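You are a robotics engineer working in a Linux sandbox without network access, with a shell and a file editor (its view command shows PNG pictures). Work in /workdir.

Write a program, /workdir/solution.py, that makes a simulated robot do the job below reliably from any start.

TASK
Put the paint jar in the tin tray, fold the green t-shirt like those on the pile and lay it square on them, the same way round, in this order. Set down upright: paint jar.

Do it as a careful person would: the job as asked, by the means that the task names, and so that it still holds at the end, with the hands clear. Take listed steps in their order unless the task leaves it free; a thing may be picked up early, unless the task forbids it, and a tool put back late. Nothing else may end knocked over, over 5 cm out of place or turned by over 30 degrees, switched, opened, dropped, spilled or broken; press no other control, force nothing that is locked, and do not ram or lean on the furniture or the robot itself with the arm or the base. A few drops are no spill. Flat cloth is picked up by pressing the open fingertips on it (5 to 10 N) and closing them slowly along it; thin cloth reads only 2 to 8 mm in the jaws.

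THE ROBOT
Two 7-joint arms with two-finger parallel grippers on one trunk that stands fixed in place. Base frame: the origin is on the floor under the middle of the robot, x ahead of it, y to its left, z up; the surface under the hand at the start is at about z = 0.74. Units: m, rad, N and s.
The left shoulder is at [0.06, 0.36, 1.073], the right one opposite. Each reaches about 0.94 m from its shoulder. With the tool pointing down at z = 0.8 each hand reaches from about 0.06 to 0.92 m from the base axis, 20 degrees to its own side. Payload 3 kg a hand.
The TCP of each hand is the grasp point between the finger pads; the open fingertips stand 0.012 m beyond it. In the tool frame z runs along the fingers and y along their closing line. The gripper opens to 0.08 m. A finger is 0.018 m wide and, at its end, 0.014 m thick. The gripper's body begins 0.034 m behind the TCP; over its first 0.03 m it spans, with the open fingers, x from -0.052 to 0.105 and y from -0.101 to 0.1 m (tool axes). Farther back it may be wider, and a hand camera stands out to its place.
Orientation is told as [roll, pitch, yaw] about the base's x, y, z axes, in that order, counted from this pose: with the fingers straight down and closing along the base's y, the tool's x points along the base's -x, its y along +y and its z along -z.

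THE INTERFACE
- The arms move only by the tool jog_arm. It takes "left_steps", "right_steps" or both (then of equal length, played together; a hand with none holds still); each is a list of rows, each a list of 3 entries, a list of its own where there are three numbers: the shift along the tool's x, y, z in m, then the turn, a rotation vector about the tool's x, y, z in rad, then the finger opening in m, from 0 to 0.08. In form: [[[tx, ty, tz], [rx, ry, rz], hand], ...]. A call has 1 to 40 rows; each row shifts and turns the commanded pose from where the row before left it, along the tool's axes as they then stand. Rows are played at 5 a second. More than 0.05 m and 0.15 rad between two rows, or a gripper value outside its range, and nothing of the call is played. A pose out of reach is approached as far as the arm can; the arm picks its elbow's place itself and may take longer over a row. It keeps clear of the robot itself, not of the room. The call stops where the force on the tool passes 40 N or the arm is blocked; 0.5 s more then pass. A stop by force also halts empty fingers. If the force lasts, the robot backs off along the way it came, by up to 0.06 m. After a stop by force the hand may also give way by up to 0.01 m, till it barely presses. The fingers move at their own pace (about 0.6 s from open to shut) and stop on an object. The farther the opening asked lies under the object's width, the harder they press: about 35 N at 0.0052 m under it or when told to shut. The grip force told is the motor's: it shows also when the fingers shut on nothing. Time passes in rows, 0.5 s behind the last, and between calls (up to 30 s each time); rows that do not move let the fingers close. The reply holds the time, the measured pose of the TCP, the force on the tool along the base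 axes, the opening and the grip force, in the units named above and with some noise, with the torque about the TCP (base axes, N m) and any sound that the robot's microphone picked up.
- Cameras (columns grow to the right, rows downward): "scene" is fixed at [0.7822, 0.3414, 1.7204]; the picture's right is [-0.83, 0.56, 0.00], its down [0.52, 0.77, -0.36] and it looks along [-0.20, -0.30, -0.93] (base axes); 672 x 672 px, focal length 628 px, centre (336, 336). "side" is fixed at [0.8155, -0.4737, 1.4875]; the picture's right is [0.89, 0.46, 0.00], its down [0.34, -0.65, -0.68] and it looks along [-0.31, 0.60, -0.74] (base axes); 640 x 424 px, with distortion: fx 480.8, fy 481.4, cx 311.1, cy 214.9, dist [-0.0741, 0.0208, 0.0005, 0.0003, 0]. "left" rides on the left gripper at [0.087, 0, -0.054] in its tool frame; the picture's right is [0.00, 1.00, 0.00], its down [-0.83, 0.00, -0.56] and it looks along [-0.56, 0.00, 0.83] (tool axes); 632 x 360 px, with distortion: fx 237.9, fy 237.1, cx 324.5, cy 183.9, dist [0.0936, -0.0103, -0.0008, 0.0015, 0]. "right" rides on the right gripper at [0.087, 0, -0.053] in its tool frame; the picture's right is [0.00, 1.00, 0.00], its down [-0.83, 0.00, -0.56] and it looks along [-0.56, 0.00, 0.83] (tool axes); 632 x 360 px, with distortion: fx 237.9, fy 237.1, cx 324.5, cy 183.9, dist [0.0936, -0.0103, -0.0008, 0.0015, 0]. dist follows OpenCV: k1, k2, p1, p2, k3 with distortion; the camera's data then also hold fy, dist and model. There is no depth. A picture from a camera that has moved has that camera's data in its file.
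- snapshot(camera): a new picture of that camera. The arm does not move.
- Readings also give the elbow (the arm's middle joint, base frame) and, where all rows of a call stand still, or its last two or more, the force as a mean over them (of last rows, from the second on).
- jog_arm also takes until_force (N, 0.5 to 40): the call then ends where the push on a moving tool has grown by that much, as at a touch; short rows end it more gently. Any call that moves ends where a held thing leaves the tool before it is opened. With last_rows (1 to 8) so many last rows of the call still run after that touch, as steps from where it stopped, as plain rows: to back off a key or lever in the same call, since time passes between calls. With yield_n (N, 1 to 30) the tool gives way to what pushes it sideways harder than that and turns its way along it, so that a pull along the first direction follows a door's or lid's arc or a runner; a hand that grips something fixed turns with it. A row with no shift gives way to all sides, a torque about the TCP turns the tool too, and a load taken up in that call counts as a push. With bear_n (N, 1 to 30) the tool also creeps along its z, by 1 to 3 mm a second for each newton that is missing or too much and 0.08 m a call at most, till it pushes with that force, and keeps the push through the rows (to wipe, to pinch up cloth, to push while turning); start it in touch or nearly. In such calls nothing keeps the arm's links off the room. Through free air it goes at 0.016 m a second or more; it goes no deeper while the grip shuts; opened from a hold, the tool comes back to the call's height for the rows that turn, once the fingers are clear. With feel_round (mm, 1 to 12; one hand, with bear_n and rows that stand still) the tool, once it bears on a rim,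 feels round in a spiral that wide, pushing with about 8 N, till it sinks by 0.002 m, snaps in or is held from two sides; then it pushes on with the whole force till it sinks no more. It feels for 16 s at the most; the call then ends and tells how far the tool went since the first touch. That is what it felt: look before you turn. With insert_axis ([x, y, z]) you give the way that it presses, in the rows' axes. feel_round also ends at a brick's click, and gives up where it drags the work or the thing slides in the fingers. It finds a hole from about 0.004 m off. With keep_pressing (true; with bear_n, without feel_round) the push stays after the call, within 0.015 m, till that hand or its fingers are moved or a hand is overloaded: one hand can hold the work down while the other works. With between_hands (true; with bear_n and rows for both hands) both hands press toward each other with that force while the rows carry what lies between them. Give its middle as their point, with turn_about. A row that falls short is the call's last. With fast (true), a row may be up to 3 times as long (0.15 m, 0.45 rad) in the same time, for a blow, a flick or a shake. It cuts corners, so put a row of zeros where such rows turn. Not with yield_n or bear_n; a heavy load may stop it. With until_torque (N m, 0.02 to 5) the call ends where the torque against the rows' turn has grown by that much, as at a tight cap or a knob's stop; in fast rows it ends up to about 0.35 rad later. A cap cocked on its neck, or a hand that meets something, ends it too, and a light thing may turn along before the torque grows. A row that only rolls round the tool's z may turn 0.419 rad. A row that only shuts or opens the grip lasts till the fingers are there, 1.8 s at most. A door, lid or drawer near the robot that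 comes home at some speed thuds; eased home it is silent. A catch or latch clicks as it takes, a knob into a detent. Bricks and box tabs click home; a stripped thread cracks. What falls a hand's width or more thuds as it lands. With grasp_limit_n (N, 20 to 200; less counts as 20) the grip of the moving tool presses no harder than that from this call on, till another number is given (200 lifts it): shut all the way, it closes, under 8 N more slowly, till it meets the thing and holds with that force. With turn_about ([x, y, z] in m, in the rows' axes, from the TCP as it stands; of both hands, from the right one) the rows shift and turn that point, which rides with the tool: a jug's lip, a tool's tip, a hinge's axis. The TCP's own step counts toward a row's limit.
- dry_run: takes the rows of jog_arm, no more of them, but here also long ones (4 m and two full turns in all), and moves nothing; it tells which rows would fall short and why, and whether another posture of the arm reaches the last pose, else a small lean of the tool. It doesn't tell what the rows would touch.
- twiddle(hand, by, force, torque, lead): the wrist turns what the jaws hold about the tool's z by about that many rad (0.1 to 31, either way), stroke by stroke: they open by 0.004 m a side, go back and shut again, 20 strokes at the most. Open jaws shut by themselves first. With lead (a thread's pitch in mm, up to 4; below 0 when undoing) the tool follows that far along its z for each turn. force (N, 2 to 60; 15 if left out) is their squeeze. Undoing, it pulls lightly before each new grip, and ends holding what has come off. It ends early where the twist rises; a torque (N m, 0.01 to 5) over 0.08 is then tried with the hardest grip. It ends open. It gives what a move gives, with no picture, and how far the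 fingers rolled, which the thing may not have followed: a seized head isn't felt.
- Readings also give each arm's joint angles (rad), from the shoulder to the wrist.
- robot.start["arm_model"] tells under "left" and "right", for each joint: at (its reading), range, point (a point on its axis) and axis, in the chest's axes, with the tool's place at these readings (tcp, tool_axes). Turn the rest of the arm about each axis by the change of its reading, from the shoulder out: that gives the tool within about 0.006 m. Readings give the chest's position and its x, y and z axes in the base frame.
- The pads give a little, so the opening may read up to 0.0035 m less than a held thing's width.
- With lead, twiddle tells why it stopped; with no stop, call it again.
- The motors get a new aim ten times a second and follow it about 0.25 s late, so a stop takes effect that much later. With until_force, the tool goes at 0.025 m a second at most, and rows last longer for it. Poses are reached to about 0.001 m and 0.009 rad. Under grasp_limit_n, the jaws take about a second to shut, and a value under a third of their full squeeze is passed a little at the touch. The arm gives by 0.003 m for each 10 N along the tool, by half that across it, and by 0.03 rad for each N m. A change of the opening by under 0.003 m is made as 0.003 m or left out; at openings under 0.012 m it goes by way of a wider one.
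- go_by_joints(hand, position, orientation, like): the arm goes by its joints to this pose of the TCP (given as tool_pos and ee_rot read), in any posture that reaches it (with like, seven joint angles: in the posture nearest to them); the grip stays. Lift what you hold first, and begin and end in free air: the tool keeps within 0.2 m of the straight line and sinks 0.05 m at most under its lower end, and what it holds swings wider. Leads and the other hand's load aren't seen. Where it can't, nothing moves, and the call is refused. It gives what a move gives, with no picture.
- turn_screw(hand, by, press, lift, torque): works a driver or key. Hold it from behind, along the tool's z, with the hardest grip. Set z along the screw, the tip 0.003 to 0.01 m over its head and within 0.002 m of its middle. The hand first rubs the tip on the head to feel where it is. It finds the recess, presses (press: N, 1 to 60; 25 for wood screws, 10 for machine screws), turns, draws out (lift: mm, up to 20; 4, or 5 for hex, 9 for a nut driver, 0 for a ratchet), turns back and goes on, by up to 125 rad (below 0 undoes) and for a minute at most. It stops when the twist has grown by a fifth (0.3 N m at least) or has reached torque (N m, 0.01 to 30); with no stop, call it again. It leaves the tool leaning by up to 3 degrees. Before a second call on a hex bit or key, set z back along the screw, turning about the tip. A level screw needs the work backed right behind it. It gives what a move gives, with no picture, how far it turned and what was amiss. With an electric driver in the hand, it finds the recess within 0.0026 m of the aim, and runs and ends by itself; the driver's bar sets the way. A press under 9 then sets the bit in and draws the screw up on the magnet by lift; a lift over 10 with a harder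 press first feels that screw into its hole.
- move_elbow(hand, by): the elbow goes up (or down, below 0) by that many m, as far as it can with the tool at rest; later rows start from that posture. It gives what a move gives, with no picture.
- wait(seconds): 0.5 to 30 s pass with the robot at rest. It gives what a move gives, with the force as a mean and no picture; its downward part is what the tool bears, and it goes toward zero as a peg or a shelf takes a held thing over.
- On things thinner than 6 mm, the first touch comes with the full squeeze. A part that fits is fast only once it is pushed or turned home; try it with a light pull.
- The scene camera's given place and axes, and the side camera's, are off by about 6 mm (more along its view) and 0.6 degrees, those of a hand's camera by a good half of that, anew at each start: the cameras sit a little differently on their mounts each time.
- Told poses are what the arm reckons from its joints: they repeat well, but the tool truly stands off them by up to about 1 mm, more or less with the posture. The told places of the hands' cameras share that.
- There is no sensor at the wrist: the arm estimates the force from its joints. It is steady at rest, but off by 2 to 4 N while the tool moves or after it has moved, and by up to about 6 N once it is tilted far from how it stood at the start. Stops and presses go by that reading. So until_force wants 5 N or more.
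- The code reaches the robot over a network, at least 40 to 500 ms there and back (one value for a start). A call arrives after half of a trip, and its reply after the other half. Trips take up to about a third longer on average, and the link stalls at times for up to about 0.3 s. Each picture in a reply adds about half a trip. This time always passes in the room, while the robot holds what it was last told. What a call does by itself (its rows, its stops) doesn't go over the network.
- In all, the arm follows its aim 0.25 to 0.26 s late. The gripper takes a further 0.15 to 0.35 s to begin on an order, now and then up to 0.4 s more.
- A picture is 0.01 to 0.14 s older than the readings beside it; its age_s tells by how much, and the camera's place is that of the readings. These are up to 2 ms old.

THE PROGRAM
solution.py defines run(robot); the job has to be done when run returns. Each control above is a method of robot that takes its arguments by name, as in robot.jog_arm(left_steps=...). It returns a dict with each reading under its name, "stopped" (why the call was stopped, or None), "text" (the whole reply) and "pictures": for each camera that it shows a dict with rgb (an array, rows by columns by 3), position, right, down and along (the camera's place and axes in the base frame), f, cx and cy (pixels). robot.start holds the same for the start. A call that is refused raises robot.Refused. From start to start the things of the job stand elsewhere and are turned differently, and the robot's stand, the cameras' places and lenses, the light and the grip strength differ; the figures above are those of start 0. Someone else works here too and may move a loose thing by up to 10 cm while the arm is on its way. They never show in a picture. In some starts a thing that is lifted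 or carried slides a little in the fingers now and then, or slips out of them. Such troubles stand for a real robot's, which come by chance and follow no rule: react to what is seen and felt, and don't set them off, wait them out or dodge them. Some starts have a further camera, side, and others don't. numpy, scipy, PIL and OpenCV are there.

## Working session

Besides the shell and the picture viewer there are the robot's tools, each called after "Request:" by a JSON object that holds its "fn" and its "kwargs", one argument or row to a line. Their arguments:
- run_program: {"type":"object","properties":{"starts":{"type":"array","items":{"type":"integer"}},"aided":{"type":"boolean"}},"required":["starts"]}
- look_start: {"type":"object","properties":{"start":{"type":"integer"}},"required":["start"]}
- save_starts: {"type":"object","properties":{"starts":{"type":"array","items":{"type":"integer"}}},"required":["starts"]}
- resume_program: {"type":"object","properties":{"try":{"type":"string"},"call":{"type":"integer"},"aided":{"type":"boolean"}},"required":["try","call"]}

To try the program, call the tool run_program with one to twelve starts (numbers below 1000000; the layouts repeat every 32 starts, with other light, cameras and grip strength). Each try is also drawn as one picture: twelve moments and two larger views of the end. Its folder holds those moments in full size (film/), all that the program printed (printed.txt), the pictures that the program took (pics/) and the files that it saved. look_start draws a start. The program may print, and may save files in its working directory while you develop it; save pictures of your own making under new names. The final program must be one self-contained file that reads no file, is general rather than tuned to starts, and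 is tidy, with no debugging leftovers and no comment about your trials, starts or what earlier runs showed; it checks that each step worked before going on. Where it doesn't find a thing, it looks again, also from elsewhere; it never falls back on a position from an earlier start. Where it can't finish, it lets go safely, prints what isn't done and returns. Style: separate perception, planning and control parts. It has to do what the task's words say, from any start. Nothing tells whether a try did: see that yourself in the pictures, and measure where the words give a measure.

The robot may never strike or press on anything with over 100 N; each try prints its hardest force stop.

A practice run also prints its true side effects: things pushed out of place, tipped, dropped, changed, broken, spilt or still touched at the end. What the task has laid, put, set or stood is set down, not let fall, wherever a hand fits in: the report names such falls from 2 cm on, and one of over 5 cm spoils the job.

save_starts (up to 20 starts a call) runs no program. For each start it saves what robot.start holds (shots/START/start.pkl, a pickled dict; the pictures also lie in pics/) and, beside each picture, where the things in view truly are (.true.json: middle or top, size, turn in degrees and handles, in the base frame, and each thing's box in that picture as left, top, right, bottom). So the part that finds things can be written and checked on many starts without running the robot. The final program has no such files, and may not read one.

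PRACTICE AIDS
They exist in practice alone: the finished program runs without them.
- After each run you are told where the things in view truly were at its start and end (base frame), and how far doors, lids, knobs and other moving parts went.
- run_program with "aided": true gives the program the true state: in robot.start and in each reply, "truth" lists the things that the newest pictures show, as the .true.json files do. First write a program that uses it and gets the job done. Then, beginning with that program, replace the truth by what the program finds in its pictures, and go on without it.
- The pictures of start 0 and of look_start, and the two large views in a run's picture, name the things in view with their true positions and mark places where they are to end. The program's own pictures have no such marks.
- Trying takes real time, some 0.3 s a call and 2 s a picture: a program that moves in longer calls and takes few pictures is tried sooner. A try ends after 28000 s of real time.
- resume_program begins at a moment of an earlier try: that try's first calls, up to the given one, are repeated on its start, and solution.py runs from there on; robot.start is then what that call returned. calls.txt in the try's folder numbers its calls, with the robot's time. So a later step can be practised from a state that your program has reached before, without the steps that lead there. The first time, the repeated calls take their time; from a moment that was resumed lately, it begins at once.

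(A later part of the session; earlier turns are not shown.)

View /workdir/tmp/a.png

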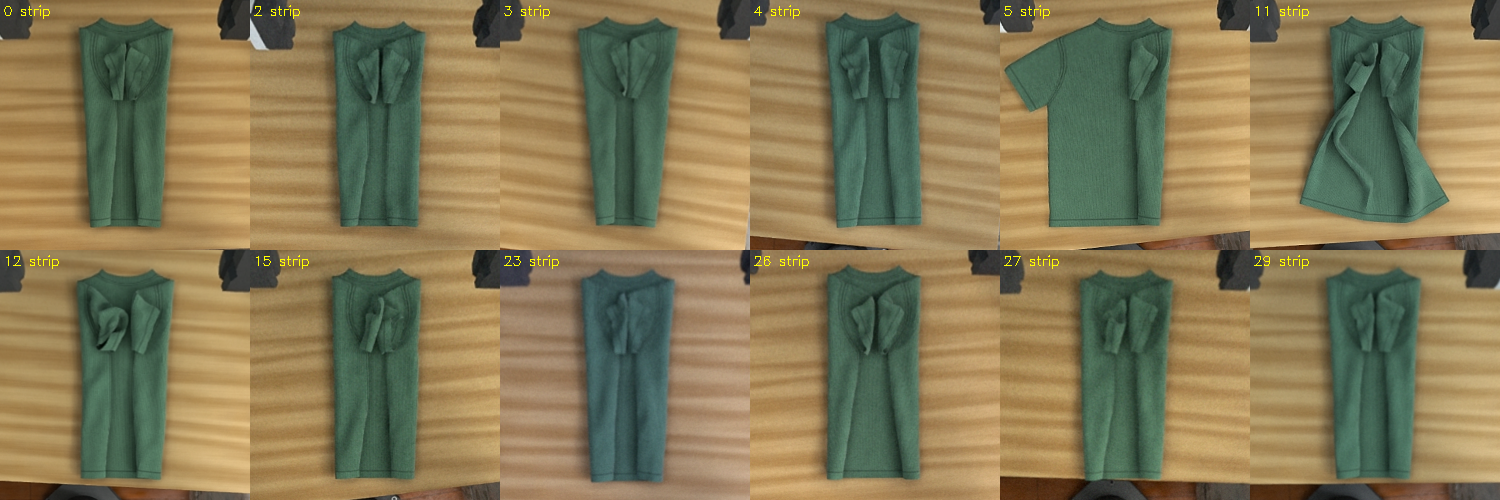

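```bash
cd /workdir; ls; cat dev/base.py dev/cloth.py dev/ids.py
```

```text
dev
pics
runs
shots
solution.py
start0
tmp
tools_montage.py
v.py
vc.py
vf.py
vg.py
vh.py
vz.py
import time, pickle, json
import numpy as np, cv2
from scipy.spatial.transform import Rotation as Rot

R0 = np.diag([-1.0, 1.0, -1.0])
SIDES = ("left", "right")

def rot_from_rpy(rpy):
    return Rot.from_euler("xyz", rpy).as_matrix() @ R0

def tool_rot(yaw=0.0, pitch=0.0, roll=0.0):
    return rot_from_rpy([roll, pitch, yaw])

def project(cam, pts):
    d = np.asarray(pts, float) - cam["position"]
    z = d @ cam["along"]
    zz = np.where(z > 1e-3, z, np.nan)
    x, y = d @ cam["right"] / zz, d @ cam["down"] / zz
    if cam.get("dist") is not None:
        k1, k2, p1, p2, k3 = cam["dist"]
        r2 = x * x + y * y
        g = 1 + r2 * (k1 + r2 * (k2 + r2 * k3))
        x, y = (x * g + 2 * p1 * x * y + p2 * (r2 + 2 * x * x), y * g + p1 * (r2 + 2 * y * y) + 2 * p2 * x * y)
        x = np.where(r2 < 3.0, x, np.nan)
    return np.stack([cam["f"] * x + cam["cx"], cam.get("fy", cam["f"]) * y + cam["cy"]], -1)

def ortho(cam, z, x0=0.2, x1=1.1, y0=-0.6, y1=0.6, res=0.0015):
    xs = np.arange(x1, x0, -res); ys = np.arange(y1, y0, -res)
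    X, Y = np.meshgrid(xs, ys, indexing="ij")
    uv = np.nan_to_num(project(cam, np.stack([X, Y, np.full_like(X, z)], -1)), nan=-10).astype(np.float32)
    return cv2.remap(cam["rgb"], uv[..., 0], uv[..., 1], cv2.INTER_LINEAR)

class Ctl:
    def __init__(s, robot):
        s.r = robot; s.last = robot.start; s.n = 0
        s.grip = {h: (0.08 if s.last[h + "_width"] > 0.07 else (0.0 if s.last[h+"_finger_force"]>5 else s.last[h+"_width"])) for h in SIDES}
        s.t0 = time.time()
    def pose(s, h):
        return np.array(s.last[h + "_tool_pos"], float), rot_from_rpy(s.last[h + "_ee_rot"])
    def say(s, tag):
        l = s.last
        print(f"[{tag}] t={l['clock']:.1f} real={time.time()-s.t0:.0f} stop={l['stopped']}")
        for h in SIDES:
            print("    ", h, l[h+"_tool_pos"], l[h+"_ee_rot"], "F", l[h+"_wrist_force"], "w", l[h+"_width"], l[h+"_finger_force"])
    def play(s, paths, **kw):
        """paths: hand -> list of (p, R, grip) absolute rows."""
        n = max(len(v) for v in paths.values())
        rows = {}
        for h, path in paths.items():
            p, R = s.pose(h); out = []
            path = list(path) + [path[-1]] * (n - len(path))
            for q, Q, g in path:
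                out.append([(R.T @ (q - p)).tolist(), Rot.from_matrix(R.T @ Q).as_rotvec().tolist(), float(g)])
                p, R = q, Q
            rows[h] = out; s.grip[h] = path[-1][2]
        for i in range(0, n, 40):
            s.last = s.r.jog_arm(**{h + "_steps": v[i:i + 40] for h, v in rows.items()}, **kw)
            if s.last["stopped"]:
                print("STOP", s.last["clock"], s.last["stopped"][:90], [(s.last[h + "_tool_pos"]) for h in rows])
                break
            for h, path in paths.items():
                if i + 40 >= n and "bear_n" not in kw and np.linalg.norm(s.pose(h)[0] - path[-1][0]) > 0.005: print("SHORT", h, s.last["clock"], s.pose(h)[0], path[-1][0], s.last[h + "_joint angles"])
        return s.last
    def through(s, goals, step=0.04, turn=0.13, **kw):
        """goals: hand -> list of (p, R|None, grip|None) waypoints, equal length."""
        cur = {h: (*s.pose(h), s.grip[h]) for h in goals}
        paths = {h: [] for h in goals}
        for k in range(max(len(v) for v in goals.values())):
            nxt = {}; n = 1
            for h, v in goals.items():
                w = tuple(v[min(k, len(v) - 1)]) + (None, None)
                p, R, g = cur[h]
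                q = p if w[0] is None else np.array(w[0], float); Q = R if w[1] is None else w[1]; G = g if w[2] is None else w[2]
                rv = Rot.from_matrix(R.T @ Q).as_rotvec()
                nxt[h] = (q, Q, G, rv)
                n = max(n, int(np.ceil(np.linalg.norm(q - p) / step)), int(np.ceil(np.linalg.norm(rv) / turn)))
            for h in goals:
                p, R, g = cur[h]; q, Q, G, rv = nxt[h]
                for i in range(1, n + 1):
                    t = i / n
                    paths[h].append((p + t * (q - p), R @ Rot.from_rotvec(rv * t).as_matrix(), G))
                cur[h] = (q, Q, G)
        return s.play(paths, **kw)
    def go(s, h, *wps, **kw):
        return s.through({h: list(wps)}, **kw)
    def snap(s, cam, name=None):
        r = s.r.snapshot(camera=cam)
        pic = r["pictures"][cam]
        if name:
            cv2.imwrite(f"{name}.png", pic["rgb"][..., ::-1])
            pickle.dump((pic, r.get("truth")), open(f"{name}.pkl", "wb"))
        s.truth = r.get("truth")
        return pic

ZT = 0.752
def unit(a): return np.array([np.cos(a), np.sin(a), 0.0])
UP = np.array([0, 0, 1.0])

class Frame:
    def __init__(s, o, yaw):
        s.o = np.array([o[0], o[1], 0.0]); s.yaw = yaw; s.u = unit(yaw); s.v = unit(yaw + np.pi / 2)
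    def at(s, u, v, z=0.0):
        return s.o + u * s.u + v * s.v + z * UP

def truth_frame(truth):
    t = [t for t in truth if t["name"] == "green t-shirt"][0]
    c = np.array(t["own_corners"])
    o = (c[0] + c[1]) / 2; d = (c[2] + c[3]) / 2 - o
    return Frame(o, np.arctan2(d[1], d[0]))

def show(c, tag):
    t = [t for t in (c.truth or []) if t["name"] == "green t-shirt"]
    if t: print(tag, {k: t[0][k] for k in t[0] if k not in ("name", "box")})

def press(c, hands, n=7, rows=2):
    c.play({h: [(*c.pose(h), c.grip[h])] * rows for h in hands}, bear_n=n)

def close(c, shifts, n=7, rows=6):
    paths = {}
    for h, sh in shifts.items():
        p, R = c.pose(h); w = c.grip[h]
        paths[h] = [(p + sh * t, R, w * (1 - t)) for t in np.linspace(0, 1, rows + 1)[1:]]
        paths[h] += [paths[h][-1]]
    c.play(paths, bear_n=n)

def arc(p0, p1, h, n):
    out = []
    for a in np.linspace(0, np.pi, n + 1)[1:]:
        t = (1 - np.cos(a)) / 2
        out.append(p0 + t * (p1 - p0) + UP * h * np.sin(a))
    return out

def close(c, shifts, n=7, rows=4):
    paths = {}
    for h, sh in shifts.items():
        p, R = c.pose(h); w = c.grip[h]
        ws = list(np.linspace(w, 0.01, rows)[1:]) + [0.0, 0.0, 0.0]
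        ts = [1 - x / w for x in ws[:rows - 1]]
        ts = [0.6 * ts[0]] + [0.5 * (a + b) for a, b in zip(ts[:-1], ts[1:])] + [0.5 * (ts[-1] + 1), 0.95, 1.0]
        paths[h] = [(p + sh * t, R, x) for t, x in zip(ts, ws)]
    c.play(paths, bear_n=n)

def thing(truth, name, key="centre"):
    return [t for t in truth if t["name"] == name and key in t]

def jar_aided(c, truth):
    j = np.array(thing(truth, "paint jar")[0]["centre"])
    t = np.array(thing(truth, "tin tray", "top")[0]["top"])
    R = tool_rot(0)
    c.go("left", ([j[0], j[1], 0.85], R, 0.075), ([j[0], j[1], 0.772],), ([j[0], j[1], 0.772], R, 0.0), step=0.045)
    c.go("left", ([j[0], j[1], 0.805],), ([t[0], t[1], 0.805],), ([t[0], t[1], 0.777],), step=0.03)
    c.go("left", ([t[0], t[1], 0.777], R, 0.07))
    c.go("left", ([t[0], t[1], 0.87],), ([0.55, 0.36, 1.0],))

IDS = {3: [0.8822, 0.1288, 1.7033, 0.6329, 0.2813, 1.0465], 181: [0.6938, 0.0109, 1.7416, 0.4582, 0.267, 1.0206], 245: [0.7286, 0.113, 1.7401, 0.577, 0.3016, 1.0774], 23: [0.9027, 0.1491, 1.7425, 0.5676, 0.2758, 0.9829], 277: [0.6734, 0.3822, 1.712, 0.5725, 0.2914, 1.0574], 8: [0.7888, 0.1936, 1.7125, 0.4617, 0.245, 0.9825], 5: [0.8288, 0.3556, 1.7023, 0.4751, 0.2967, 1.0335], 17: [0.5758, 0.2095, 1.7319, 0.5232, 0.3394, 1.0256], 26: [0.7059, 0.294, 1.7287, 0.5644, 0.2519, 1.0716], 137: [0.6446, 0.177, 1.7654, 0.5468, 0.3756, 1.003], 27: [0.8569, -0.0088, 1.7049, 0.5955, 0.3302, 1.0121], 213: [0.4862, 0.1347, 1.7434, 0.5427, 0.2648, 0.9965], 21: [0.5969, 0.4073, 1.6834, 0.4646, 0.2674, 1.0537], 9: [0.5867, 0.3141, 1.7541, 0.5067, 0.3066, 0.973], 2: [0.4854, 0.3743, 1.6992, 0.4454, 0.2542, 1.0011], 11: [0.9416, 0.2796, 2.0409, 0.5757, 0.3708, 1.0002], 25: [0.723, -0.0798, 1.71, 0.556, 0.3295, 1.0527], 13: [0.6887, 0.3334, 2.1003, 0.5767, 0.3331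, 1.0433], 6: [0.4402, 0.2335, 1.7378, 0.4666, 0.2746, 0.9894], 14: [0.8041, 0.2146, 1.7003, 0.5707, 0.2836, 1.0526], 85: [0.8181, 0.1044, 2.0858, 0.4882, 0.2717, 1.0297], 19: [0.4697, 0.2702, 1.743, 0.4845, 0.3249, 0.999], 29: [0.7975, 0.1707, 1.7358, 0.5344, 0.274, 0.985], 30: [0.8706, 0.2565, 1.7366, 0.4957, 0.283, 0.982], 53: [0.7164, 0.0801, 1.7435, 0.5533, 0.3399, 0.9996], 24: [0.7082, 0.2359, 1.7687, 0.5803, 0.3051, 1.0575], 149: [0.7961, 0.1983, 1.7197, 0.5987, 0.3312, 1.0413], 105: [0.6877, 0.0225, 1.7483, 0.5702, 0.304, 0.9967], 117: [0.7672, 0.3113, 1.7114, 0.5447, 0.323, 0.9803], 41: [0.717, 0.1752, 1.7437, 0.4883, 0.2934, 1.0393], 7: [0.8281, 0.0662, 1.7133, 0.4958, 0.2556, 1.0045], 0: [0.7822, 0.3414, 1.7204, 0.5865, 0.3142, 1.0306], 31: [0.6646, 0.405, 1.7261, 0.4772, 0.2991, 1.059], 22: [0.5855, 0.3377, 1.7562, 0.5564, 0.2563, 1.0062], 20: [0.764, 0.2255, 1.7386, 0.5043, 0.2552, 1.0294], 10: [0.7081, 0.2977, 1.7665, 0.529, 0.278, 1.051], 18: [0.872, 0.046, 1.6632, 0.5008, 0.2614, 1.0492], 15: [0.6011, -0.0257, 1.7539, 0.6194, 0.2768, 1.0177], 12: [0.8961, -0.0865, 1.7077, 0.4649, 0.288, 1.0692], 16: [0.6633, 0.1409, 1.7431, 0.4694, 0.2406, 0.9789], 4: [0.5299, 0.0041, 1.7525, 0.4393, 0.2911, 1.0277], 73: [0.7724, 0.168, 1.7363, 0.4701, 0.3053, 1.0763], 1: [0.8583, -0.0489, 1.691, 0.5503, 0.3361, 1.0505], 28: [0.7181, 0.3136, 1.7368, 0.5605, 0.2986, 1.0269]}
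def start_id(robot):
    k = np.array(list(robot.start["pictures"]["scene"]["position"]) + list(robot.start["left_tool_pos"]))
    return min(IDS, key=lambda n: np.abs(k - IDS[n]).sum())
```

```bash
cd /workdir; cat dev/common2.py; cat dev/e17.py; cat dev/e18.py
```

```text
def shut(c, h, shift):
    p, R = c.pose(h)
    c.play({h: [(p + shift * t, R, 0.0) for t in (0.1, 0.6, 1.0, 1.0)]}, bear_n=7)

def about(axis, a):
    return Rot.from_rotvec(np.asarray(axis) * a).as_matrix()

def lean(d, a):
    """rotation that makes a downward tool point along d by a"""
    return about(np.cross(d, UP), a)

def fold(c, h, F, sgn, uc=0.35, ve=0.2525, depth=0.024, roll0=0.06, roll1=0.15, hend=0.014, vf=0.098, hk=0.33, du=0.012, bu=-0.015, n=14, gap=0.006, pitch=0.0, pitch1=0.0):
    inward = -sgn * F.v
    R0_ = tool_rot(F.yaw)
    rot = lambda t: lean(inward, roll0 - (roll0 + roll1) * t) @ lean(F.u, pitch + (pitch1 - pitch) * t) @ R0_
    vc = ve - depth; w = depth + gap
    p = F.at(uc, sgn * (vc + w / 2), ZT + 0.005) - F.u * 0.003 * np.sin(pitch) + UP * 0.009 * np.sin(abs(pitch))
    c.go(h, (p + 0.05 * UP, rot(0), w), (p,))
    press(c, [h], rows=3)
    shut(c, h, inward * w / 2)
    w0 = c.last[h + "_width"]
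    p0, _ = c.pose(h)
    r = vc - vf
    p1 = F.at(uc + du, sgn * (vf - r), ZT + hend + 0.005 * (sgn > 0))
    rows = []
    for k in range(1, n + 1):
        a = np.pi * k / n; t = (1 - np.cos(a)) / 2; b = np.sin(a)
        rows.append((p0 + t * (p1 - p0) + UP * hk * r * b + F.u * bu * b, rot(k / n), 0.0))
    c.play({h: rows})
    w1 = c.last[h + "_width"]
    letgo(c, h, inward)
    return w0, w1

def letgo(c, h, onward, w=0.03, slide=0.015):
    p1, Rb = c.pose(h)
    c.play({h: [(p1 + onward * slide * t, Rb, w) for t in (0.05, 0.1, 0.4, 1.0)] + [(p1 + onward * (slide + z / 2) + UP * z, Rb, w) for z in (0.01, 0.03, 0.06)]})

def frame_view(pic, F, z, u0, u1, v0, v1, res=0.001):
    U, V = np.meshgrid(np.arange(u0, u1, res), np.arange(v0, v1, res), indexing="ij")
    P = F.o + U[..., None] * F.u + V[..., None] * F.v + z * UP
    uv = np.nan_to_num(project(pic, P), nan=-10).astype(np.float32)
    im = cv2.remap(pic["rgb"], uv[..., 0], uv[..., 1], cv2.INTER_LINEAR).astype(np.float32) + 4
    m = ((im[..., 1] - im[..., 0]) / (im[..., 1] + im[..., 0]) > 0.0).astype(np.uint8)
    m &= (im.sum(-1) > 40).astype(np.uint8)
    m = cv2.morphologyEx(m, cv2.MORPH_OPEN, np.ones((5, 5)))
    n, lab, st, _ = cv2.connectedComponentsWithStats(m)
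    return lab == 1 + np.argmax(st[1:, 4]), U[:, 0], V[0]

def strip(pic, F, z=0.746, ua=0.03, ub=0.40, u0=-0.04):
    m, us, vs = frame_view(pic, F, z, u0, 0.5, -0.2, 0.2)
    rows = [i for i in range(len(us)) if ua < us[i] < ub and m[i].any()]
    lo = np.array([vs[m[i]].min() for i in rows]); hi = np.array([vs[m[i]].max() for i in rows]); u = us[rows]
    a, b = np.polyfit(u, (lo + hi) / 2, 1)
    cols = [j for j in range(len(vs)) if abs(vs[j] - b) < 0.03]
    h = np.median([us[m[:, j]].min() for j in cols])
    G = Frame(F.at(h, b + a * h), F.yaw + np.arctan(a))
    top = us[m.any(1)].max() - h
    return G, (hi - lo)[:30].mean(), (hi - lo)[-30:].mean(), top

def top(c, F, tag, u=0.18, z=1.14, h="right"):
    c.go(h, (F.at(u, 0, z), tool_rot(F.yaw, 0.35), 0.08))
    pic = c.snap(h, tag)
    return pic

def half2(c, F, d=1, hk=0.6, uend=0.40, hend=0.028, depth=0.026, roll0=0.03, roll1=0.25, n=18, a=0.25, vg=0.072, xmax=0.66, u0=0.0, dv=0.0):
    w = depth + 0.008; U = d * F.u
    S = {"left": 1, "right": -1}
    rot = lambda h, t: lean(U, roll0 - (roll0 + roll1) * t) @ lean(-S[h] * F.v, a) @ tool_rot(F.yaw - S[h] * np.pi / 2)
    p = {h: F.at(u0 + d * (depth - w / 2), s * vg, ZT + 0.012) for h, s in S.items()}
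    c.through({h: [(p[h] + 0.12 * UP + s * 0.08 * F.v + 0.1 * U, rot(h, 0), w), (p[h] + 0.03 * UP,), (p[h],)] for h, s in S.items()})
    press(c, list(S), rows=5)
    c.play({h: [(c.pose(h)[0] + U * w / 2 * t, c.pose(h)[1], 0.0) for t in (0.1, 0.6, 1.0, 1.0)] for h in S}, bear_n=7)
    w0 = [c.last[h + "_width"] for h in S]
    D = max(0.0, F.at(uend, 0)[0] - xmax) if d > 0 else 0.0
    G = Frame(F.at(-D, 0), F.yaw)
    p0 = {h: c.pose(h)[0] - D * F.u + 0.012 * UP for h, s in S.items()}
    c.through({h: [(c.pose(h)[0] + 0.012 * UP,), (p0[h],)] for h, s in S.items()}, step=0.015)
    span = abs(uend - u0) - depth; rows = {h: [] for h in S}
    for k in range(1, n + 1):
        an = np.pi * k / n; t = (1 - np.cos(an)) / 2
        for h, s in S.items():
            p1 = p0[h] + U * span + dv * F.v; p1[2] = ZT + hend
            rows[h].append((p0[h] + t * (p1 - p0[h]) + UP * hk * span / 2 * np.sin(an), rot(h, k / n), 0.0))
    c.play(rows)
    rows = {}
    for h, s in S.items():
        p1, Rb = c.pose(h)
        rows[h] = [(p1 + U * 0.015 * t, Rb, 0.034) for t in (0.05, 0.1, 0.4, 1.0)] + [(p1 + U * (0.015 + z / 3) + UP * z, Rb, 0.034) for z in (0.01, 0.03, 0.06)]
    c.play(rows)
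    c.through({"left": [([0.55, 0.1, 0.95],), ([0.55, 0.25, 1.0], tool_rot(0))], "right": [(G.at(0.3, -0.15, 0.95),), (G.at(0.27, -0.1, 1.05), tool_rot(G.yaw))]})
    return G, w0

def hangcarry(c, G, P, L, d=1, depth=0.035, a0=0.15, a1=1.0, a2=0.15, over=0.02, hk=1.0, zend=0.812, early=0.0, fix=0.025):
    """G: origin at the fold edge's middle, u into the packet; d: +1 if u points away from the robot"""
    h = "left"; w = depth + 0.008
    yaw = G.yaw if d > 0 else G.yaw - np.pi
    R = tool_rot(yaw - np.pi / 2); Rn = tool_rot(P.yaw + np.pi / 2)
    p = G.at(depth - w / 2, 0, ZT + 0.022)
    c.go(h, (p + 0.08 * UP, lean(G.u, a0) @ R, w), (p,))
    press(c, [h], rows=6)
    shut(c, h, G.u * w / 2)
    w0 = c.last["left_width"]
    p0, _ = c.pose(h)
    c.go(h, (p0 + UP * 0.04,), (p0 + UP * 0.12 + G.u * 0.01,), (p0 + UP * 0.25 + [-0.02, 0.03, 0], lean([1, 0, 0], early) @ R), step=0.03)
    r = L - depth + 0.012
    stop = P.at(-0.1145 + depth + fix - 0.005, 0, zend)
    tip = stop * [1, 1, 0] + P.u * (r + over - 0.04 * np.sin(a1))
    q = tip + UP * (0.782 + r + 0.06)
    c.go(h, ((c.pose(h)[0] + q) / 2, lean(P.u, a1 / 3) @ tool_rot((yaw + P.yaw) / 2)), (q, lean(P.u, a1) @ Rn))
    c.snap("side", "s3")
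    rows = []; n = 16
    for k in range(n + 1):
        a = np.pi / 2 * k / n
        rows.append((tip + (stop - tip) * [1, 1, 0] * np.sin(a) + UP * (stop[2] + hk * (0.782 + r - stop[2]) * np.cos(a)), lean(P.u, a1 + (a2 - a1) * np.sin(a)) @ Rn, 0.0))
    c.go(h, rows[0]); c.play({h: rows[1:]})
    letgo(c, h, -P.u, w=0.04, slide=0.02)
    return w0

def spread(c, P, u, w0=0.03, force=5):
    h = "left"; R = tool_rot(P.yaw)
    c.go(h, (P.at(u, 0, 0.87), R, w0), (P.at(u, 0, 0.812),))
    press(c, [h], n=force, rows=5)
    p, _ = c.pose(h)
    c.play({h: [(p, R, 0.08)] * 1})
    c.go(h, (p + UP * 0.06,))
    return p[2]

def page(c, G, P, length, edge_v, depth=0.045, gap=0.008, a0=0.0, a1=0.9, a2=0.5, du=0.0, W=0.19, zend=0.815, over=0.015, wrel=0.04, n=16, hk=1.0, force=7, scoop=0.0, keep=1.0):
    h = "left"; w = depth + gap
    inward = -G.v; edge = G.at(length / 2 + du, edge_v); R = tool_rot(G.yaw)
    trail = P.v; end = P.at(du, -W / 2); Rn = tool_rot(P.yaw)
    p = edge + inward * (depth - w / 2) + UP * (ZT + 0.018)
    c.go(h, (p + 0.08 * UP, lean(inward, a0) @ R, w), (p,))
    press(c, [h], n=force, rows=7)
    p, Q = c.pose(h); zp = p[2]
    if scoop:
        A = p + Q[:, 2] * 0.012 - Q[:, 1] * w / 2
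        for g, a in ((w - 0.012, a0 + (scoop - a0) * 0.25), (w - 0.024, a0 + (scoop - a0) * 0.6), (0.0, scoop)):
            Q2 = lean(inward, a) @ R; q = A - Q2[:, 2] * 0.012 + Q2[:, 1] * max(g, 0.008) / 2
            p, Q = c.pose(h); rv = Rot.from_matrix(Q.T @ Q2).as_rotvec()
            c.play({h: [(p + (q - p) * t, Q @ Rot.from_rotvec(rv * t).as_matrix(), g) for t in ((0.3, 1.0) if g else (0.1, 0.6, 1.0, 1.0))]}, bear_n=force)
    else:
        c.play({h: [(p + inward * keep * (w / 2 - 0.004) * t, Q, 0.0) for t in (0.1, 0.6, 1.0, 1.0)]}, bear_n=force)
    w0 = c.last[h + "_width"]
    p0, _ = c.pose(h)
    r = W - depth + 0.02
    c.go(h, (p0 + UP * 0.04,), (p0 + UP * 0.1, R), step=0.025)
    c.snap("side", "s1")
    stop = end + trail * (depth - 0.012 * np.sin(a2) - 0.008) + UP * zend
    tip = stop * [1, 1, 0] + trail * (r + over - 0.03 * np.sin(a1) - 0.008)
    q = tip + UP * (0.782 + r + 0.04)
    c.go(h, (p0 + UP * (r + 0.04) + [-0.02, 0.03, 0], R), (q - trail * 0.12, lean(trail, a1) @ Rn), (q,), step=0.03)
    c.snap("side", "s3")
    rows = []
    for k in range(n + 1):
        a = np.pi / 2 * k / n
        rows.append((tip + (stop - tip) * [1, 1, 0] * np.sin(a) + UP * (stop[2] + hk * (0.782 + r - zend) * np.cos(a)), lean(trail, a1 + (a2 - a1) * k / n) @ Rn, 0.0))
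    c.go(h, rows[0]); c.play({h: rows[1:]})
    w1 = c.last[h + "_width"]
    p1, Rb = c.pose(h); back = -Rb[:, 2] * 0.5 - trail * 0.6
    c.play({h: [(p1 + back * t, Rb, wrel) for t in (0.0, 0.002, 0.008, 0.02, 0.04, 0.06, 0.09)]})
    return round(float(zp), 4), w0, w1

def jar_aided(c, truth):
    j = np.array(thing(truth, "paint jar")[0]["centre"])
    t = np.array(thing(truth, "tin tray", "top")[0]["top"])
    R = tool_rot(0)
    c.go("left", ([j[0] - 0.04, j[1], 0.9], R, 0.075), step=0.045); c.snap("left")
    j = np.array((thing(c.truth, "paint jar") or [dict(centre=j)])[0]["centre"])
    c.go("left", ([j[0], j[1], 0.83],), ([j[0], j[1], 0.772],), ([j[0], j[1], 0.772], R, 0.0), step=0.045)
    c.go("left", ([j[0], j[1], 0.805],), ([t[0], t[1], 0.805],), ([t[0], t[1], 0.777],), step=0.03)
    c.go("left", ([t[0], t[1], 0.777], R, 0.07))
    c.go("left", ([t[0], t[1], 0.87],), ([0.55, 0.33, 1.0],))

def jar_aided(c, truth):
    j = np.array(thing(truth, "paint jar")[0]["centre"])
    t = np.array(thing(truth, "tin tray", "top")[0]["top"])
    R = tool_rot(0)
    for z, back in ((0.9, 0.04), (0.84, 0.0), (0.84, 0.0)):
        c.go("left", ([j[0] - back, j[1], z], R, 0.075), step=0.045); c.snap("left")
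        j2 = np.array((thing(c.truth, "paint jar") or [dict(centre=j)])[0]["centre"]); moved = np.linalg.norm(j2 - j); j = j2
        if not back and moved < 0.004: break
    c.go("left", ([j[0], j[1], 0.772],), ([j[0], j[1], 0.772], R, 0.0), step=0.045)
    c.go("left", ([j[0], j[1], 0.805],), ([t[0], t[1], 0.805],), ([t[0], t[1], 0.777],), step=0.03)
    c.go("left", ([t[0], t[1], 0.777], R, 0.07))
    c.go("left", ([t[0], t[1], 0.87],), ([0.55, 0.33, 1.0],))

def corner(c, G, P, length, edge_v, depth=0.05, gap=0.008, a0=0.12, a1=0.5, a2=0.5, W=0.19, zend=0.812, over=0.015, wrel=0.035, n=18, hk=1.0, force=7, th=0.72, snaps=True):
    h = "left"; w = depth + gap
    d = unit(G.yaw - th); R = tool_rot(G.yaw - th + np.pi / 2)
    trail = unit(P.yaw + th); Rn = tool_rot(P.yaw + th - np.pi / 2)
    p = G.at(0, edge_v) + d * (depth - w / 2) + UP * (ZT + 0.018)
    c.go(h, (p + 0.08 * UP, lean(d, a0) @ R, w), (p,))
    press(c, [h], n=force, rows=7)
    p, Q = c.pose(h); zp = p[2]
    c.play({h: [(p + d * (w / 2 - 0.004) * t, Q, 0.0) for t in (0.1, 0.6, 1.0, 1.0)]}, bear_n=force)
    w0 = c.last[h + "_width"]
    p0, _ = c.pose(h)
    r = np.hypot(W, length - 0.02) - depth + 0.015
    c.go(h, (p0 + UP * 0.04,), (p0 + UP * 0.12 + d * 0.01, R), step=0.03)
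    if snaps: c.snap("side", "s1")
    stop = P.at(-0.1145, -W / 2) + trail * (depth - 0.012 * np.sin(a2) - 0.008) + UP * zend
    tip = stop * [1, 1, 0] + trail * (r + over - 0.03 * np.sin(a1) - 0.008)
    q = tip + UP * (0.782 + r + 0.035)
    top_ = p0 + UP * (r + 0.04) + d * 0.03
    c.go(h, (top_, R), (q - trail * 0.08, lean(trail, a1) @ Rn), (q,), step=0.03, turn=0.1)
    if snaps: c.snap("side", "s3")
    rows = []
    for k in range(n + 1):
        a = np.pi / 2 * k / n
        rows.append((tip + (stop - tip) * [1, 1, 0] * (hk * np.sin(a) + (1 - hk) * k / n) + UP * (stop[2] + (0.782 + r - zend) * (hk * np.cos(a) + (1 - hk) * (1 - k / n))), lean(trail, a1 + (a2 - a1) * k / n) @ Rn, 0.0))
    c.go(h, rows[0]); c.play({h: rows[1:n // 2 + 2]})
    if snaps: c.snap("side", "s4")
    c.play({h: rows[n // 2 + 2:]})
    if snaps: c.snap("side", "s5")
    w1 = c.last[h + "_width"]
    p1, Rb = c.pose(h); back = -Rb[:, 2] * 0.5 - trail * 0.6
    c.play({h: [(p1 + back * t, Rb, wrel) for t in (0.0, 0.002, 0.008, 0.02, 0.04, 0.06, 0.09)]})
    return round(float(zp), 4), w0, w1

SHOULDER = {"left": np.array([0.06, 0.36, 1.073]), "right": np.array([0.06, -0.36, 1.073])}
BODY = np.array([[x, y, z] for z in (-0.034, -0.07) for x, y in ((0.035, 0.101), (0.035, -0.101), (-0.035, 0.101), (-0.035, -0.101), (0.105, 0.03), (0.105, -0.03))])
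def stretch(h, p, R):
    a = p - 0.207 * R[:, 2] - SHOULDER[h]; ax = a @ R[:, 2]
    return np.hypot(np.sqrt(max(a @ a - ax * ax, 0)) - 0.088, ax)

def dry(c, paths):
    rows = {}
    for h, path in paths.items():
        p, R = c.pose(h); out = []
        for q, Q, *_ in path:
            out.append([(R.T @ (q - p)).tolist(), Rot.from_matrix(R.T @ Q).as_rotvec().tolist(), 0.02])
            p, R = q, Q
        rows[h + "_steps"] = out
    return c.r.dry_run(**rows)["text"]

def page2(c, G, P, length, ev, wall, depth=0.04, gap=0.008, a0=0.12, e=0.35, a2=(0.3, 0.5), W=0.19, zend=0.812, over=0.012, wrel=0.035, n=14, hk=0.8, un=0.024, ufar=0.04, du=0.008, force=7, rel='wipe', dv=0.011):
    w = depth + gap; H = ("left", "right")
    U = {"left": length - ufar, "right": un}; E = {"left": 0.0, "right": e}; A2 = dict(zip(H, a2))
    rot = lambda h, F, a: lean(F.v, a) @ lean(F.u, E[h]) @ tool_rot(F.yaw)
    p = {h: G.at(U[h] - 0.012 * np.sin(E[h]), ev(U[h]) - depth + w / 2, ZT + 0.02) for h in H}
    c.through({"left": [(p["left"] + 0.13 * UP + 0.08 * G.v, rot("left", G, -a0), w), (p["left"] + 0.04 * UP,), (p["left"],)],
               "right": [(p["right"] + 0.13 * UP - 0.04 * G.u - 0.08 * G.v, rot("right", G, -a0), w), (p["right"] + 0.04 * UP,), (p["right"],)]})
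    press(c, H, n=force, rows=7)
    c.play({h: [(c.pose(h)[0] - G.v * (w / 2 - 0.004) * t, c.pose(h)[1], 0.0) for t in (0.1, 0.6, 1.0, 1.0)] for h in H}, bear_n=force)
    w0 = [c.last[h + "_width"] for h in H]
    p0 = {h: c.pose(h)[0] for h in H}
    r = W - depth + 0.02
    Up = {h: U[h] - 0.012 * np.sin(E[h]) - 0.1145 + du for h in H}
    stop = {h: P.at(Up[h], -W / 2 + depth - 0.012 * np.sin(A2[h]) - 0.008 + dv, zend) for h in H}
    vtop = lambda a: -W / 2 + depth - 0.016 + dv + r + over - 0.03 * np.sin(a)
    ztop = 0.782 + r
    A1 = {}
    for a in np.arange(0.2, 1.31, 0.05):
        A1["left"] = a
        if (P.at(Up["left"], vtop(a)) + BODY @ rot("left", P, a).T)[:, 1].max() < wall: break
    for a in np.arange(0.6, 1.31, 0.05):
        A1["right"] = a
        if stretch("right", P.at(Up["right"], vtop(a), ztop), rot("right", P, a)) < 0.70: break
    tip = {h: P.at(Up[h], vtop(A1[h]), ztop) for h in H}
    mid = {"left": 0.0, "right": 0.5}
    goals = {h: [(p0[h] + UP * 0.04,), (p0[h] + UP * 0.11 - G.v * 0.01, rot(h, G, 0.0)), (p0[h] + UP * (r + 0.06), rot(h, G, mid[h] / 2)),
                 (tip[h] - P.v * 0.16 + UP * 0.04, rot(h, P, mid[h])), (tip[h] + UP * 0.035, rot(h, P, A1[h]))] for h in H}
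    rows = {h: [] for h in H}
    for k in range(n + 1):
        a = np.pi / 2 * k / n; s = hk * np.sin(a) + (1 - hk) * k / n; d = hk * (1 - np.cos(a)) + (1 - hk) * k / n
        for h in H:
            rows[h].append((tip[h] + (stop[h] - tip[h]) * [s, s, d], rot(h, P, A1[h] + (A2[h] - A1[h]) * s), 0.0))
    print("leans", [round(float(a), 2) for a in A1.values()], dry(c, {h: goals[h][1:] + rows[h][::3] + rows[h][-1:] for h in H}))
    c.through(goals, step=0.03, turn=0.1)
    c.snap("side", "s3") if "side" in c.r.start["pictures"] else c.snap("scene", "s3")
    c.through({h: [rows[h][0]] for h in H}); c.play({h: rows[h][1:] for h in H})
    c.snap("side", "s5") if "side" in c.r.start["pictures"] else c.snap("scene", "s5")
    w1 = [c.last[h + "_width"] for h in H]
    out = {}
    for h in H:
        p1, Rb = c.pose(h); back = -Rb[:, 2] * 0.5 - P.v * 0.6
        if rel == 'wipe': out[h] = [(p1, Rb, 0.02)] + [(p1 - P.v * s + UP * z, Rb, 0.035) for s, z in ((0.004, 0), (0.012, 0), (0.025, 0), (0.04, 0), (0.055, 0.005), (0.07, 0.02), (0.08, 0.05))]
        else: out[h] = [(p1, Rb, 0.02)] + [(p1 + back * t, Rb, 0.03) for t in (0.005, 0.012, 0.025, 0.04, 0.06, 0.09)]
    c.play(out)
    c.through({"left": [(c.pose("left")[0] + UP * 0.08,)], "right": [(c.pose("right")[0] + [0, -0.3, 0.1], tool_rot(0))]})
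    return w0, w1

def half3(c, F, uend=0.395, hend=0.028, depth=0.026, roll0=0.03, roll1=0.25, n=12, a=0.3, vg=0.072, reach=0.73, high=0.15, take=0.069):
    w = depth + 0.008; U = F.u
    S = {"left": 1, "right": -1}
    rot = lambda h, t: lean(U, roll0 - (roll0 + roll1) * t) @ lean(-S[h] * F.v, a) @ tool_rot(F.yaw - S[h] * np.pi / 2)
    p = {h: F.at(depth - w / 2, s * vg, ZT + 0.012) for h, s in S.items()}
    c.through({h: [(p[h] + 0.12 * UP + s * 0.08 * F.v + 0.1 * U, rot(h, 0), w), (p[h] + 0.03 * UP,), (p[h],)] for h, s in S.items()})
    press(c, list(S), rows=5)
    c.play({h: [(c.pose(h)[0] + U * w / 2 * t, c.pose(h)[1], 0.0) for t in (0.1, 0.6, 1.0, 1.0)] for h in S}, bear_n=7)
    w0 = [c.last[h + "_width"] for h in S]
    D = 0.0
    while np.linalg.norm((F.at(uend - 0.01 - D, 0.08) - SHOULDER["left"])[:2]) > reach and D < 0.25: D += 0.005
    G = Frame(F.at(-D, 0), F.yaw)
    p0 = {h: c.pose(h)[0] for h in S}
    apex = {h: p0[h] + (take - D) * U + high * UP for h in S}
    c.through({h: [(p0[h] + 0.02 * UP,), (apex[h], rot(h, 1.0))] for h in S}, step=0.02)
    rows = {h: [] for h in S}
    for k in range(1, n + 1):
        an = np.pi / 2 * k / n
        for h in S:
            p1 = p0[h] + U * (uend - depth - D); p1[2] = ZT + hend
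            rows[h].append((apex[h] + (p1 - apex[h]) * [np.sin(an), np.sin(an), 1 - np.cos(an)], rot(h, 1.0), 0.0))
    c.play(rows)
    rows = {}
    for h, s in S.items():
        p1, Rb = c.pose(h)
        rows[h] = [(p1 + U * 0.015 * t, Rb, 0.034) for t in (0.05, 0.1, 0.4, 1.0)] + [(p1 + U * (0.015 + z / 3) + UP * z, Rb, 0.034) for z in (0.01, 0.03, 0.06)]
    c.play(rows)
    c.through({"left": [([0.55, 0.1, 0.95],), ([0.55, 0.25, 1.0], tool_rot(0))], "right": [(G.at(0.3, -0.15, 0.95),), (G.at(0.27, -0.1, 1.05), tool_rot(G.yaw))]})
    return G, (round(D, 3), w0)

def need_pitch(F, lim=0.705):
    for a in np.arange(0, 0.41, 0.02):
        if stretch("right", F.at(0.35, 0.243, 0.755), lean(F.u, a) @ lean(-F.v, 0.06) @ tool_rot(F.yaw)) < lim: return a
    return 1.0

def draw_in(c, F, front, force=5):
    room = (min(F.at(0, 0.1665)[0], F.at(0, -0.1665)[0]) - front - 0.012) / np.cos(F.yaw)
    D = 0.0
    while need_pitch(Frame(F.at(-D, 0), F.yaw)) > (0.0 if D < room else 0.34): D += 0.005
    if D < 0.02 and need_pitch(F) < 0.3: return F
    S = {"left": 1, "right": -1}; R = tool_rot(F.yaw); u = 0.03 + max(0, D - room)
    c.through({h: [(F.at(u, s * 0.115, 0.85), R, 0.075), (F.at(u, s * 0.115, ZT + 0.008),)] for h, s in S.items()})
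    press(c, list(S), n=force, rows=4)
    n = int(D / 0.012) + 1
    c.play({h: [(c.pose(h)[0] - F.u * D * (k + 1) / n, c.pose(h)[1], 0.075) for k in range(n)] for h in S}, bear_n=force)
    c.through({"left": [(c.pose("left")[0] + UP * 0.05,), ([0.5, 0.33, 1.0],)], "right": [(c.pose("right")[0] + UP * 0.05,), (F.at(0.1, -0.1, 1.0),)]})
    top(c, Frame(F.at(-D, 0), F.yaw), "strip0")
    G = truth_frame(c.truth)
    print("drawn %.3f room %.3f went" % (D, room), ((F.o - G.o) @ F.u).round(3), ((F.o - G.o) @ F.v).round(3), round(G.yaw - F.yaw, 3))
    return G

def need_pitch(F, lim=0.70, at=(0.33, 0.205)):
    for a in np.arange(0, 0.41, 0.02):
        if stretch("right", F.at(*at, 0.755), lean(F.u, a) @ tool_rot(F.yaw)) < lim: return a
    return 1.0

def fold2(c, F, sgn, uc=0.33, vc=0.185, w=0.04, roll0=0.0, roll1=0.15, hend=0.016, vf=0.098, hk=0.5, du=0.016, bu=-0.01, n=12, pitch=0.0, force=7):
    h = "right"; inward = -sgn * F.v
    rot = lambda t: lean(inward, roll0 - (roll0 + roll1) * t) @ lean(F.u, pitch * (1 - t)) @ tool_rot(F.yaw)
    p = F.at(uc, sgn * (vc + w / 2), ZT + 0.005) - F.u * 0.003 * np.sin(pitch) + UP * 0.009 * np.sin(abs(pitch))
    c.go(h, (p + 0.05 * UP, rot(0), w), (p,))
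    f0 = c.last[h + "_wrist_force"][2]
    press(c, [h], n=force, rows=4)
    z1, f1 = c.pose(h)[0][2], c.last[h + "_wrist_force"][2]
    p, R = c.pose(h)
    c.play({h: [(p + inward * w / 2 * t, R, 0.0) for t in (0.1, 0.5, 1.0, 1.0)]}, bear_n=force)
    w0 = c.last[h + "_width"]
    p0, _ = c.pose(h)
    r = vc - vf
    p1 = F.at(uc + du, sgn * (vf - r), ZT + hend + 0.005 * (sgn > 0))
    rows = []
    for k in range(1, n + 1):
        a = np.pi * k / n; t = (1 - np.cos(a)) / 2; b = np.sin(a)
        rows.append((p0 + t * (p1 - p0) + UP * hk * r * b + F.u * bu * b, rot(k / n), 0.0))
    c.play({h: rows})
    w1 = c.last[h + "_width"]
    letgo(c, h, inward)
    return "F0 %.1f z %.4f F %.1f z %.4f w %.4f %.4f" % (f0, z1, f1, p0[2], w0, w1)

def edges(pic, F):
    m, us, vs = frame_view(pic, F, 0.746, -0.04, 0.5, -0.27, 0.27)
    return [[round(float(f(vs[m[int((u + 0.04) * 1000)]])), 3) for u in (0.02, 0.15, 0.28, 0.39)] for f in (np.max, np.min)]

VAR = {0: dict(depth=0.026), 2: dict(depth=0.026, rel='up'), 7: dict(depth=0.02, a0=0.2), 16: dict(depth=0.03, a0=0.25), 23: dict(depth=0.02, a0=0.2, rel='up'), 29: dict(depth=0.026, a0=0.25),
       3: dict(depth=0.026, a2=(0.5, 0.7), zend=0.82), 26: dict(depth=0.026, a0=0.25, rel='up'), 22: dict(depth=0.026), 21: dict(depth=0.04), 15: dict(depth=0.026, a2=(0.0, 0.2)), 30: dict(depth=0.026, zend=0.83, rel='up')}
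def run(robot):
    c = Ctl(robot); truth = robot.start["truth"]; n = start_id(robot)
    F = truth_frame(truth); v = VAR[n]
    t = max(thing(truth, "folded green t-shirt"), key=lambda t: t["centre"][2])
    P = Frame(t["centre"], np.radians(t["yaw"] + 90))
    jar_aided(c, truth)
    F = draw_in(c, F, FRONTS[n % 32]); pitch = min(0.4, need_pitch(F))
    ws = [fold(c, "right", F, sgn, du=0.016, vf=0.098, pitch=pitch * (sgn > 0)) for sgn in (-1, 1)]
    G, wh0, wt0, ln = strip(top(c, F, "strip"), F)
    G, wsh = half3(c, G, vg=min(0.072, wh0 / 2 - 0.02))
    pic = top(c, G, "packet", u=0.27, z=1.08)
    H, wh, wt, ln = strip(pic, G, z=0.75, ua=0.26, ub=0.40, u0=0.1)
    def ev(u):
        m, us, vs = frame_view(pic, H, 0.748, u - 0.01, u + 0.01, -0.2, 0.2)
        return vs[m.any(0)].max()
    pickle.dump((G.o, G.yaw, P.o, P.yaw), open("frame.pkl", "wb"))
    print(v, "pitch %.2f strip %.3f %.3f packet w %.3f %.3f len %.3f" % (pitch, wh0, wt0, wh, wt, ln), ws[1], wsh)
    print(page2(c, H, P, ln, ev, EDGES[n % 32], **v))
    top(c, P, "pile", u=0.0, z=1.05, h="left")

VAR = {0: {}, 2: dict(hk=0.33), 23: dict(hk=0.75), 26: dict(du=0.008), 3: dict(du=0.026), 12: dict(uc=0.315, w=0.035), 15: dict(vc=0.2, w=0.03, uc=0.335), 29: dict(bu=0.0), 11: dict(bu=0.01), 5: {}, 27: dict(force=10), 4: dict(vc=0.17, w=0.05)}
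def run(robot):
    c = Ctl(robot); truth = robot.start["truth"]; n = start_id(robot)
    F = truth_frame(truth); v = VAR[n]
    F = draw_in(c, F, FRONTS[n % 32]); pitch = min(0.4, need_pitch(F))
    pickle.dump((F.o, F.yaw, F.o, F.yaw), open("frame.pkl", "wb"))
    print(v, "pitch %.2f" % pitch)
    for sgn in (-1, 1): print(fold2(c, F, sgn, pitch=pitch * (sgn > 0), **v))
    print(edges(top(c, F, "strip"), F))
```

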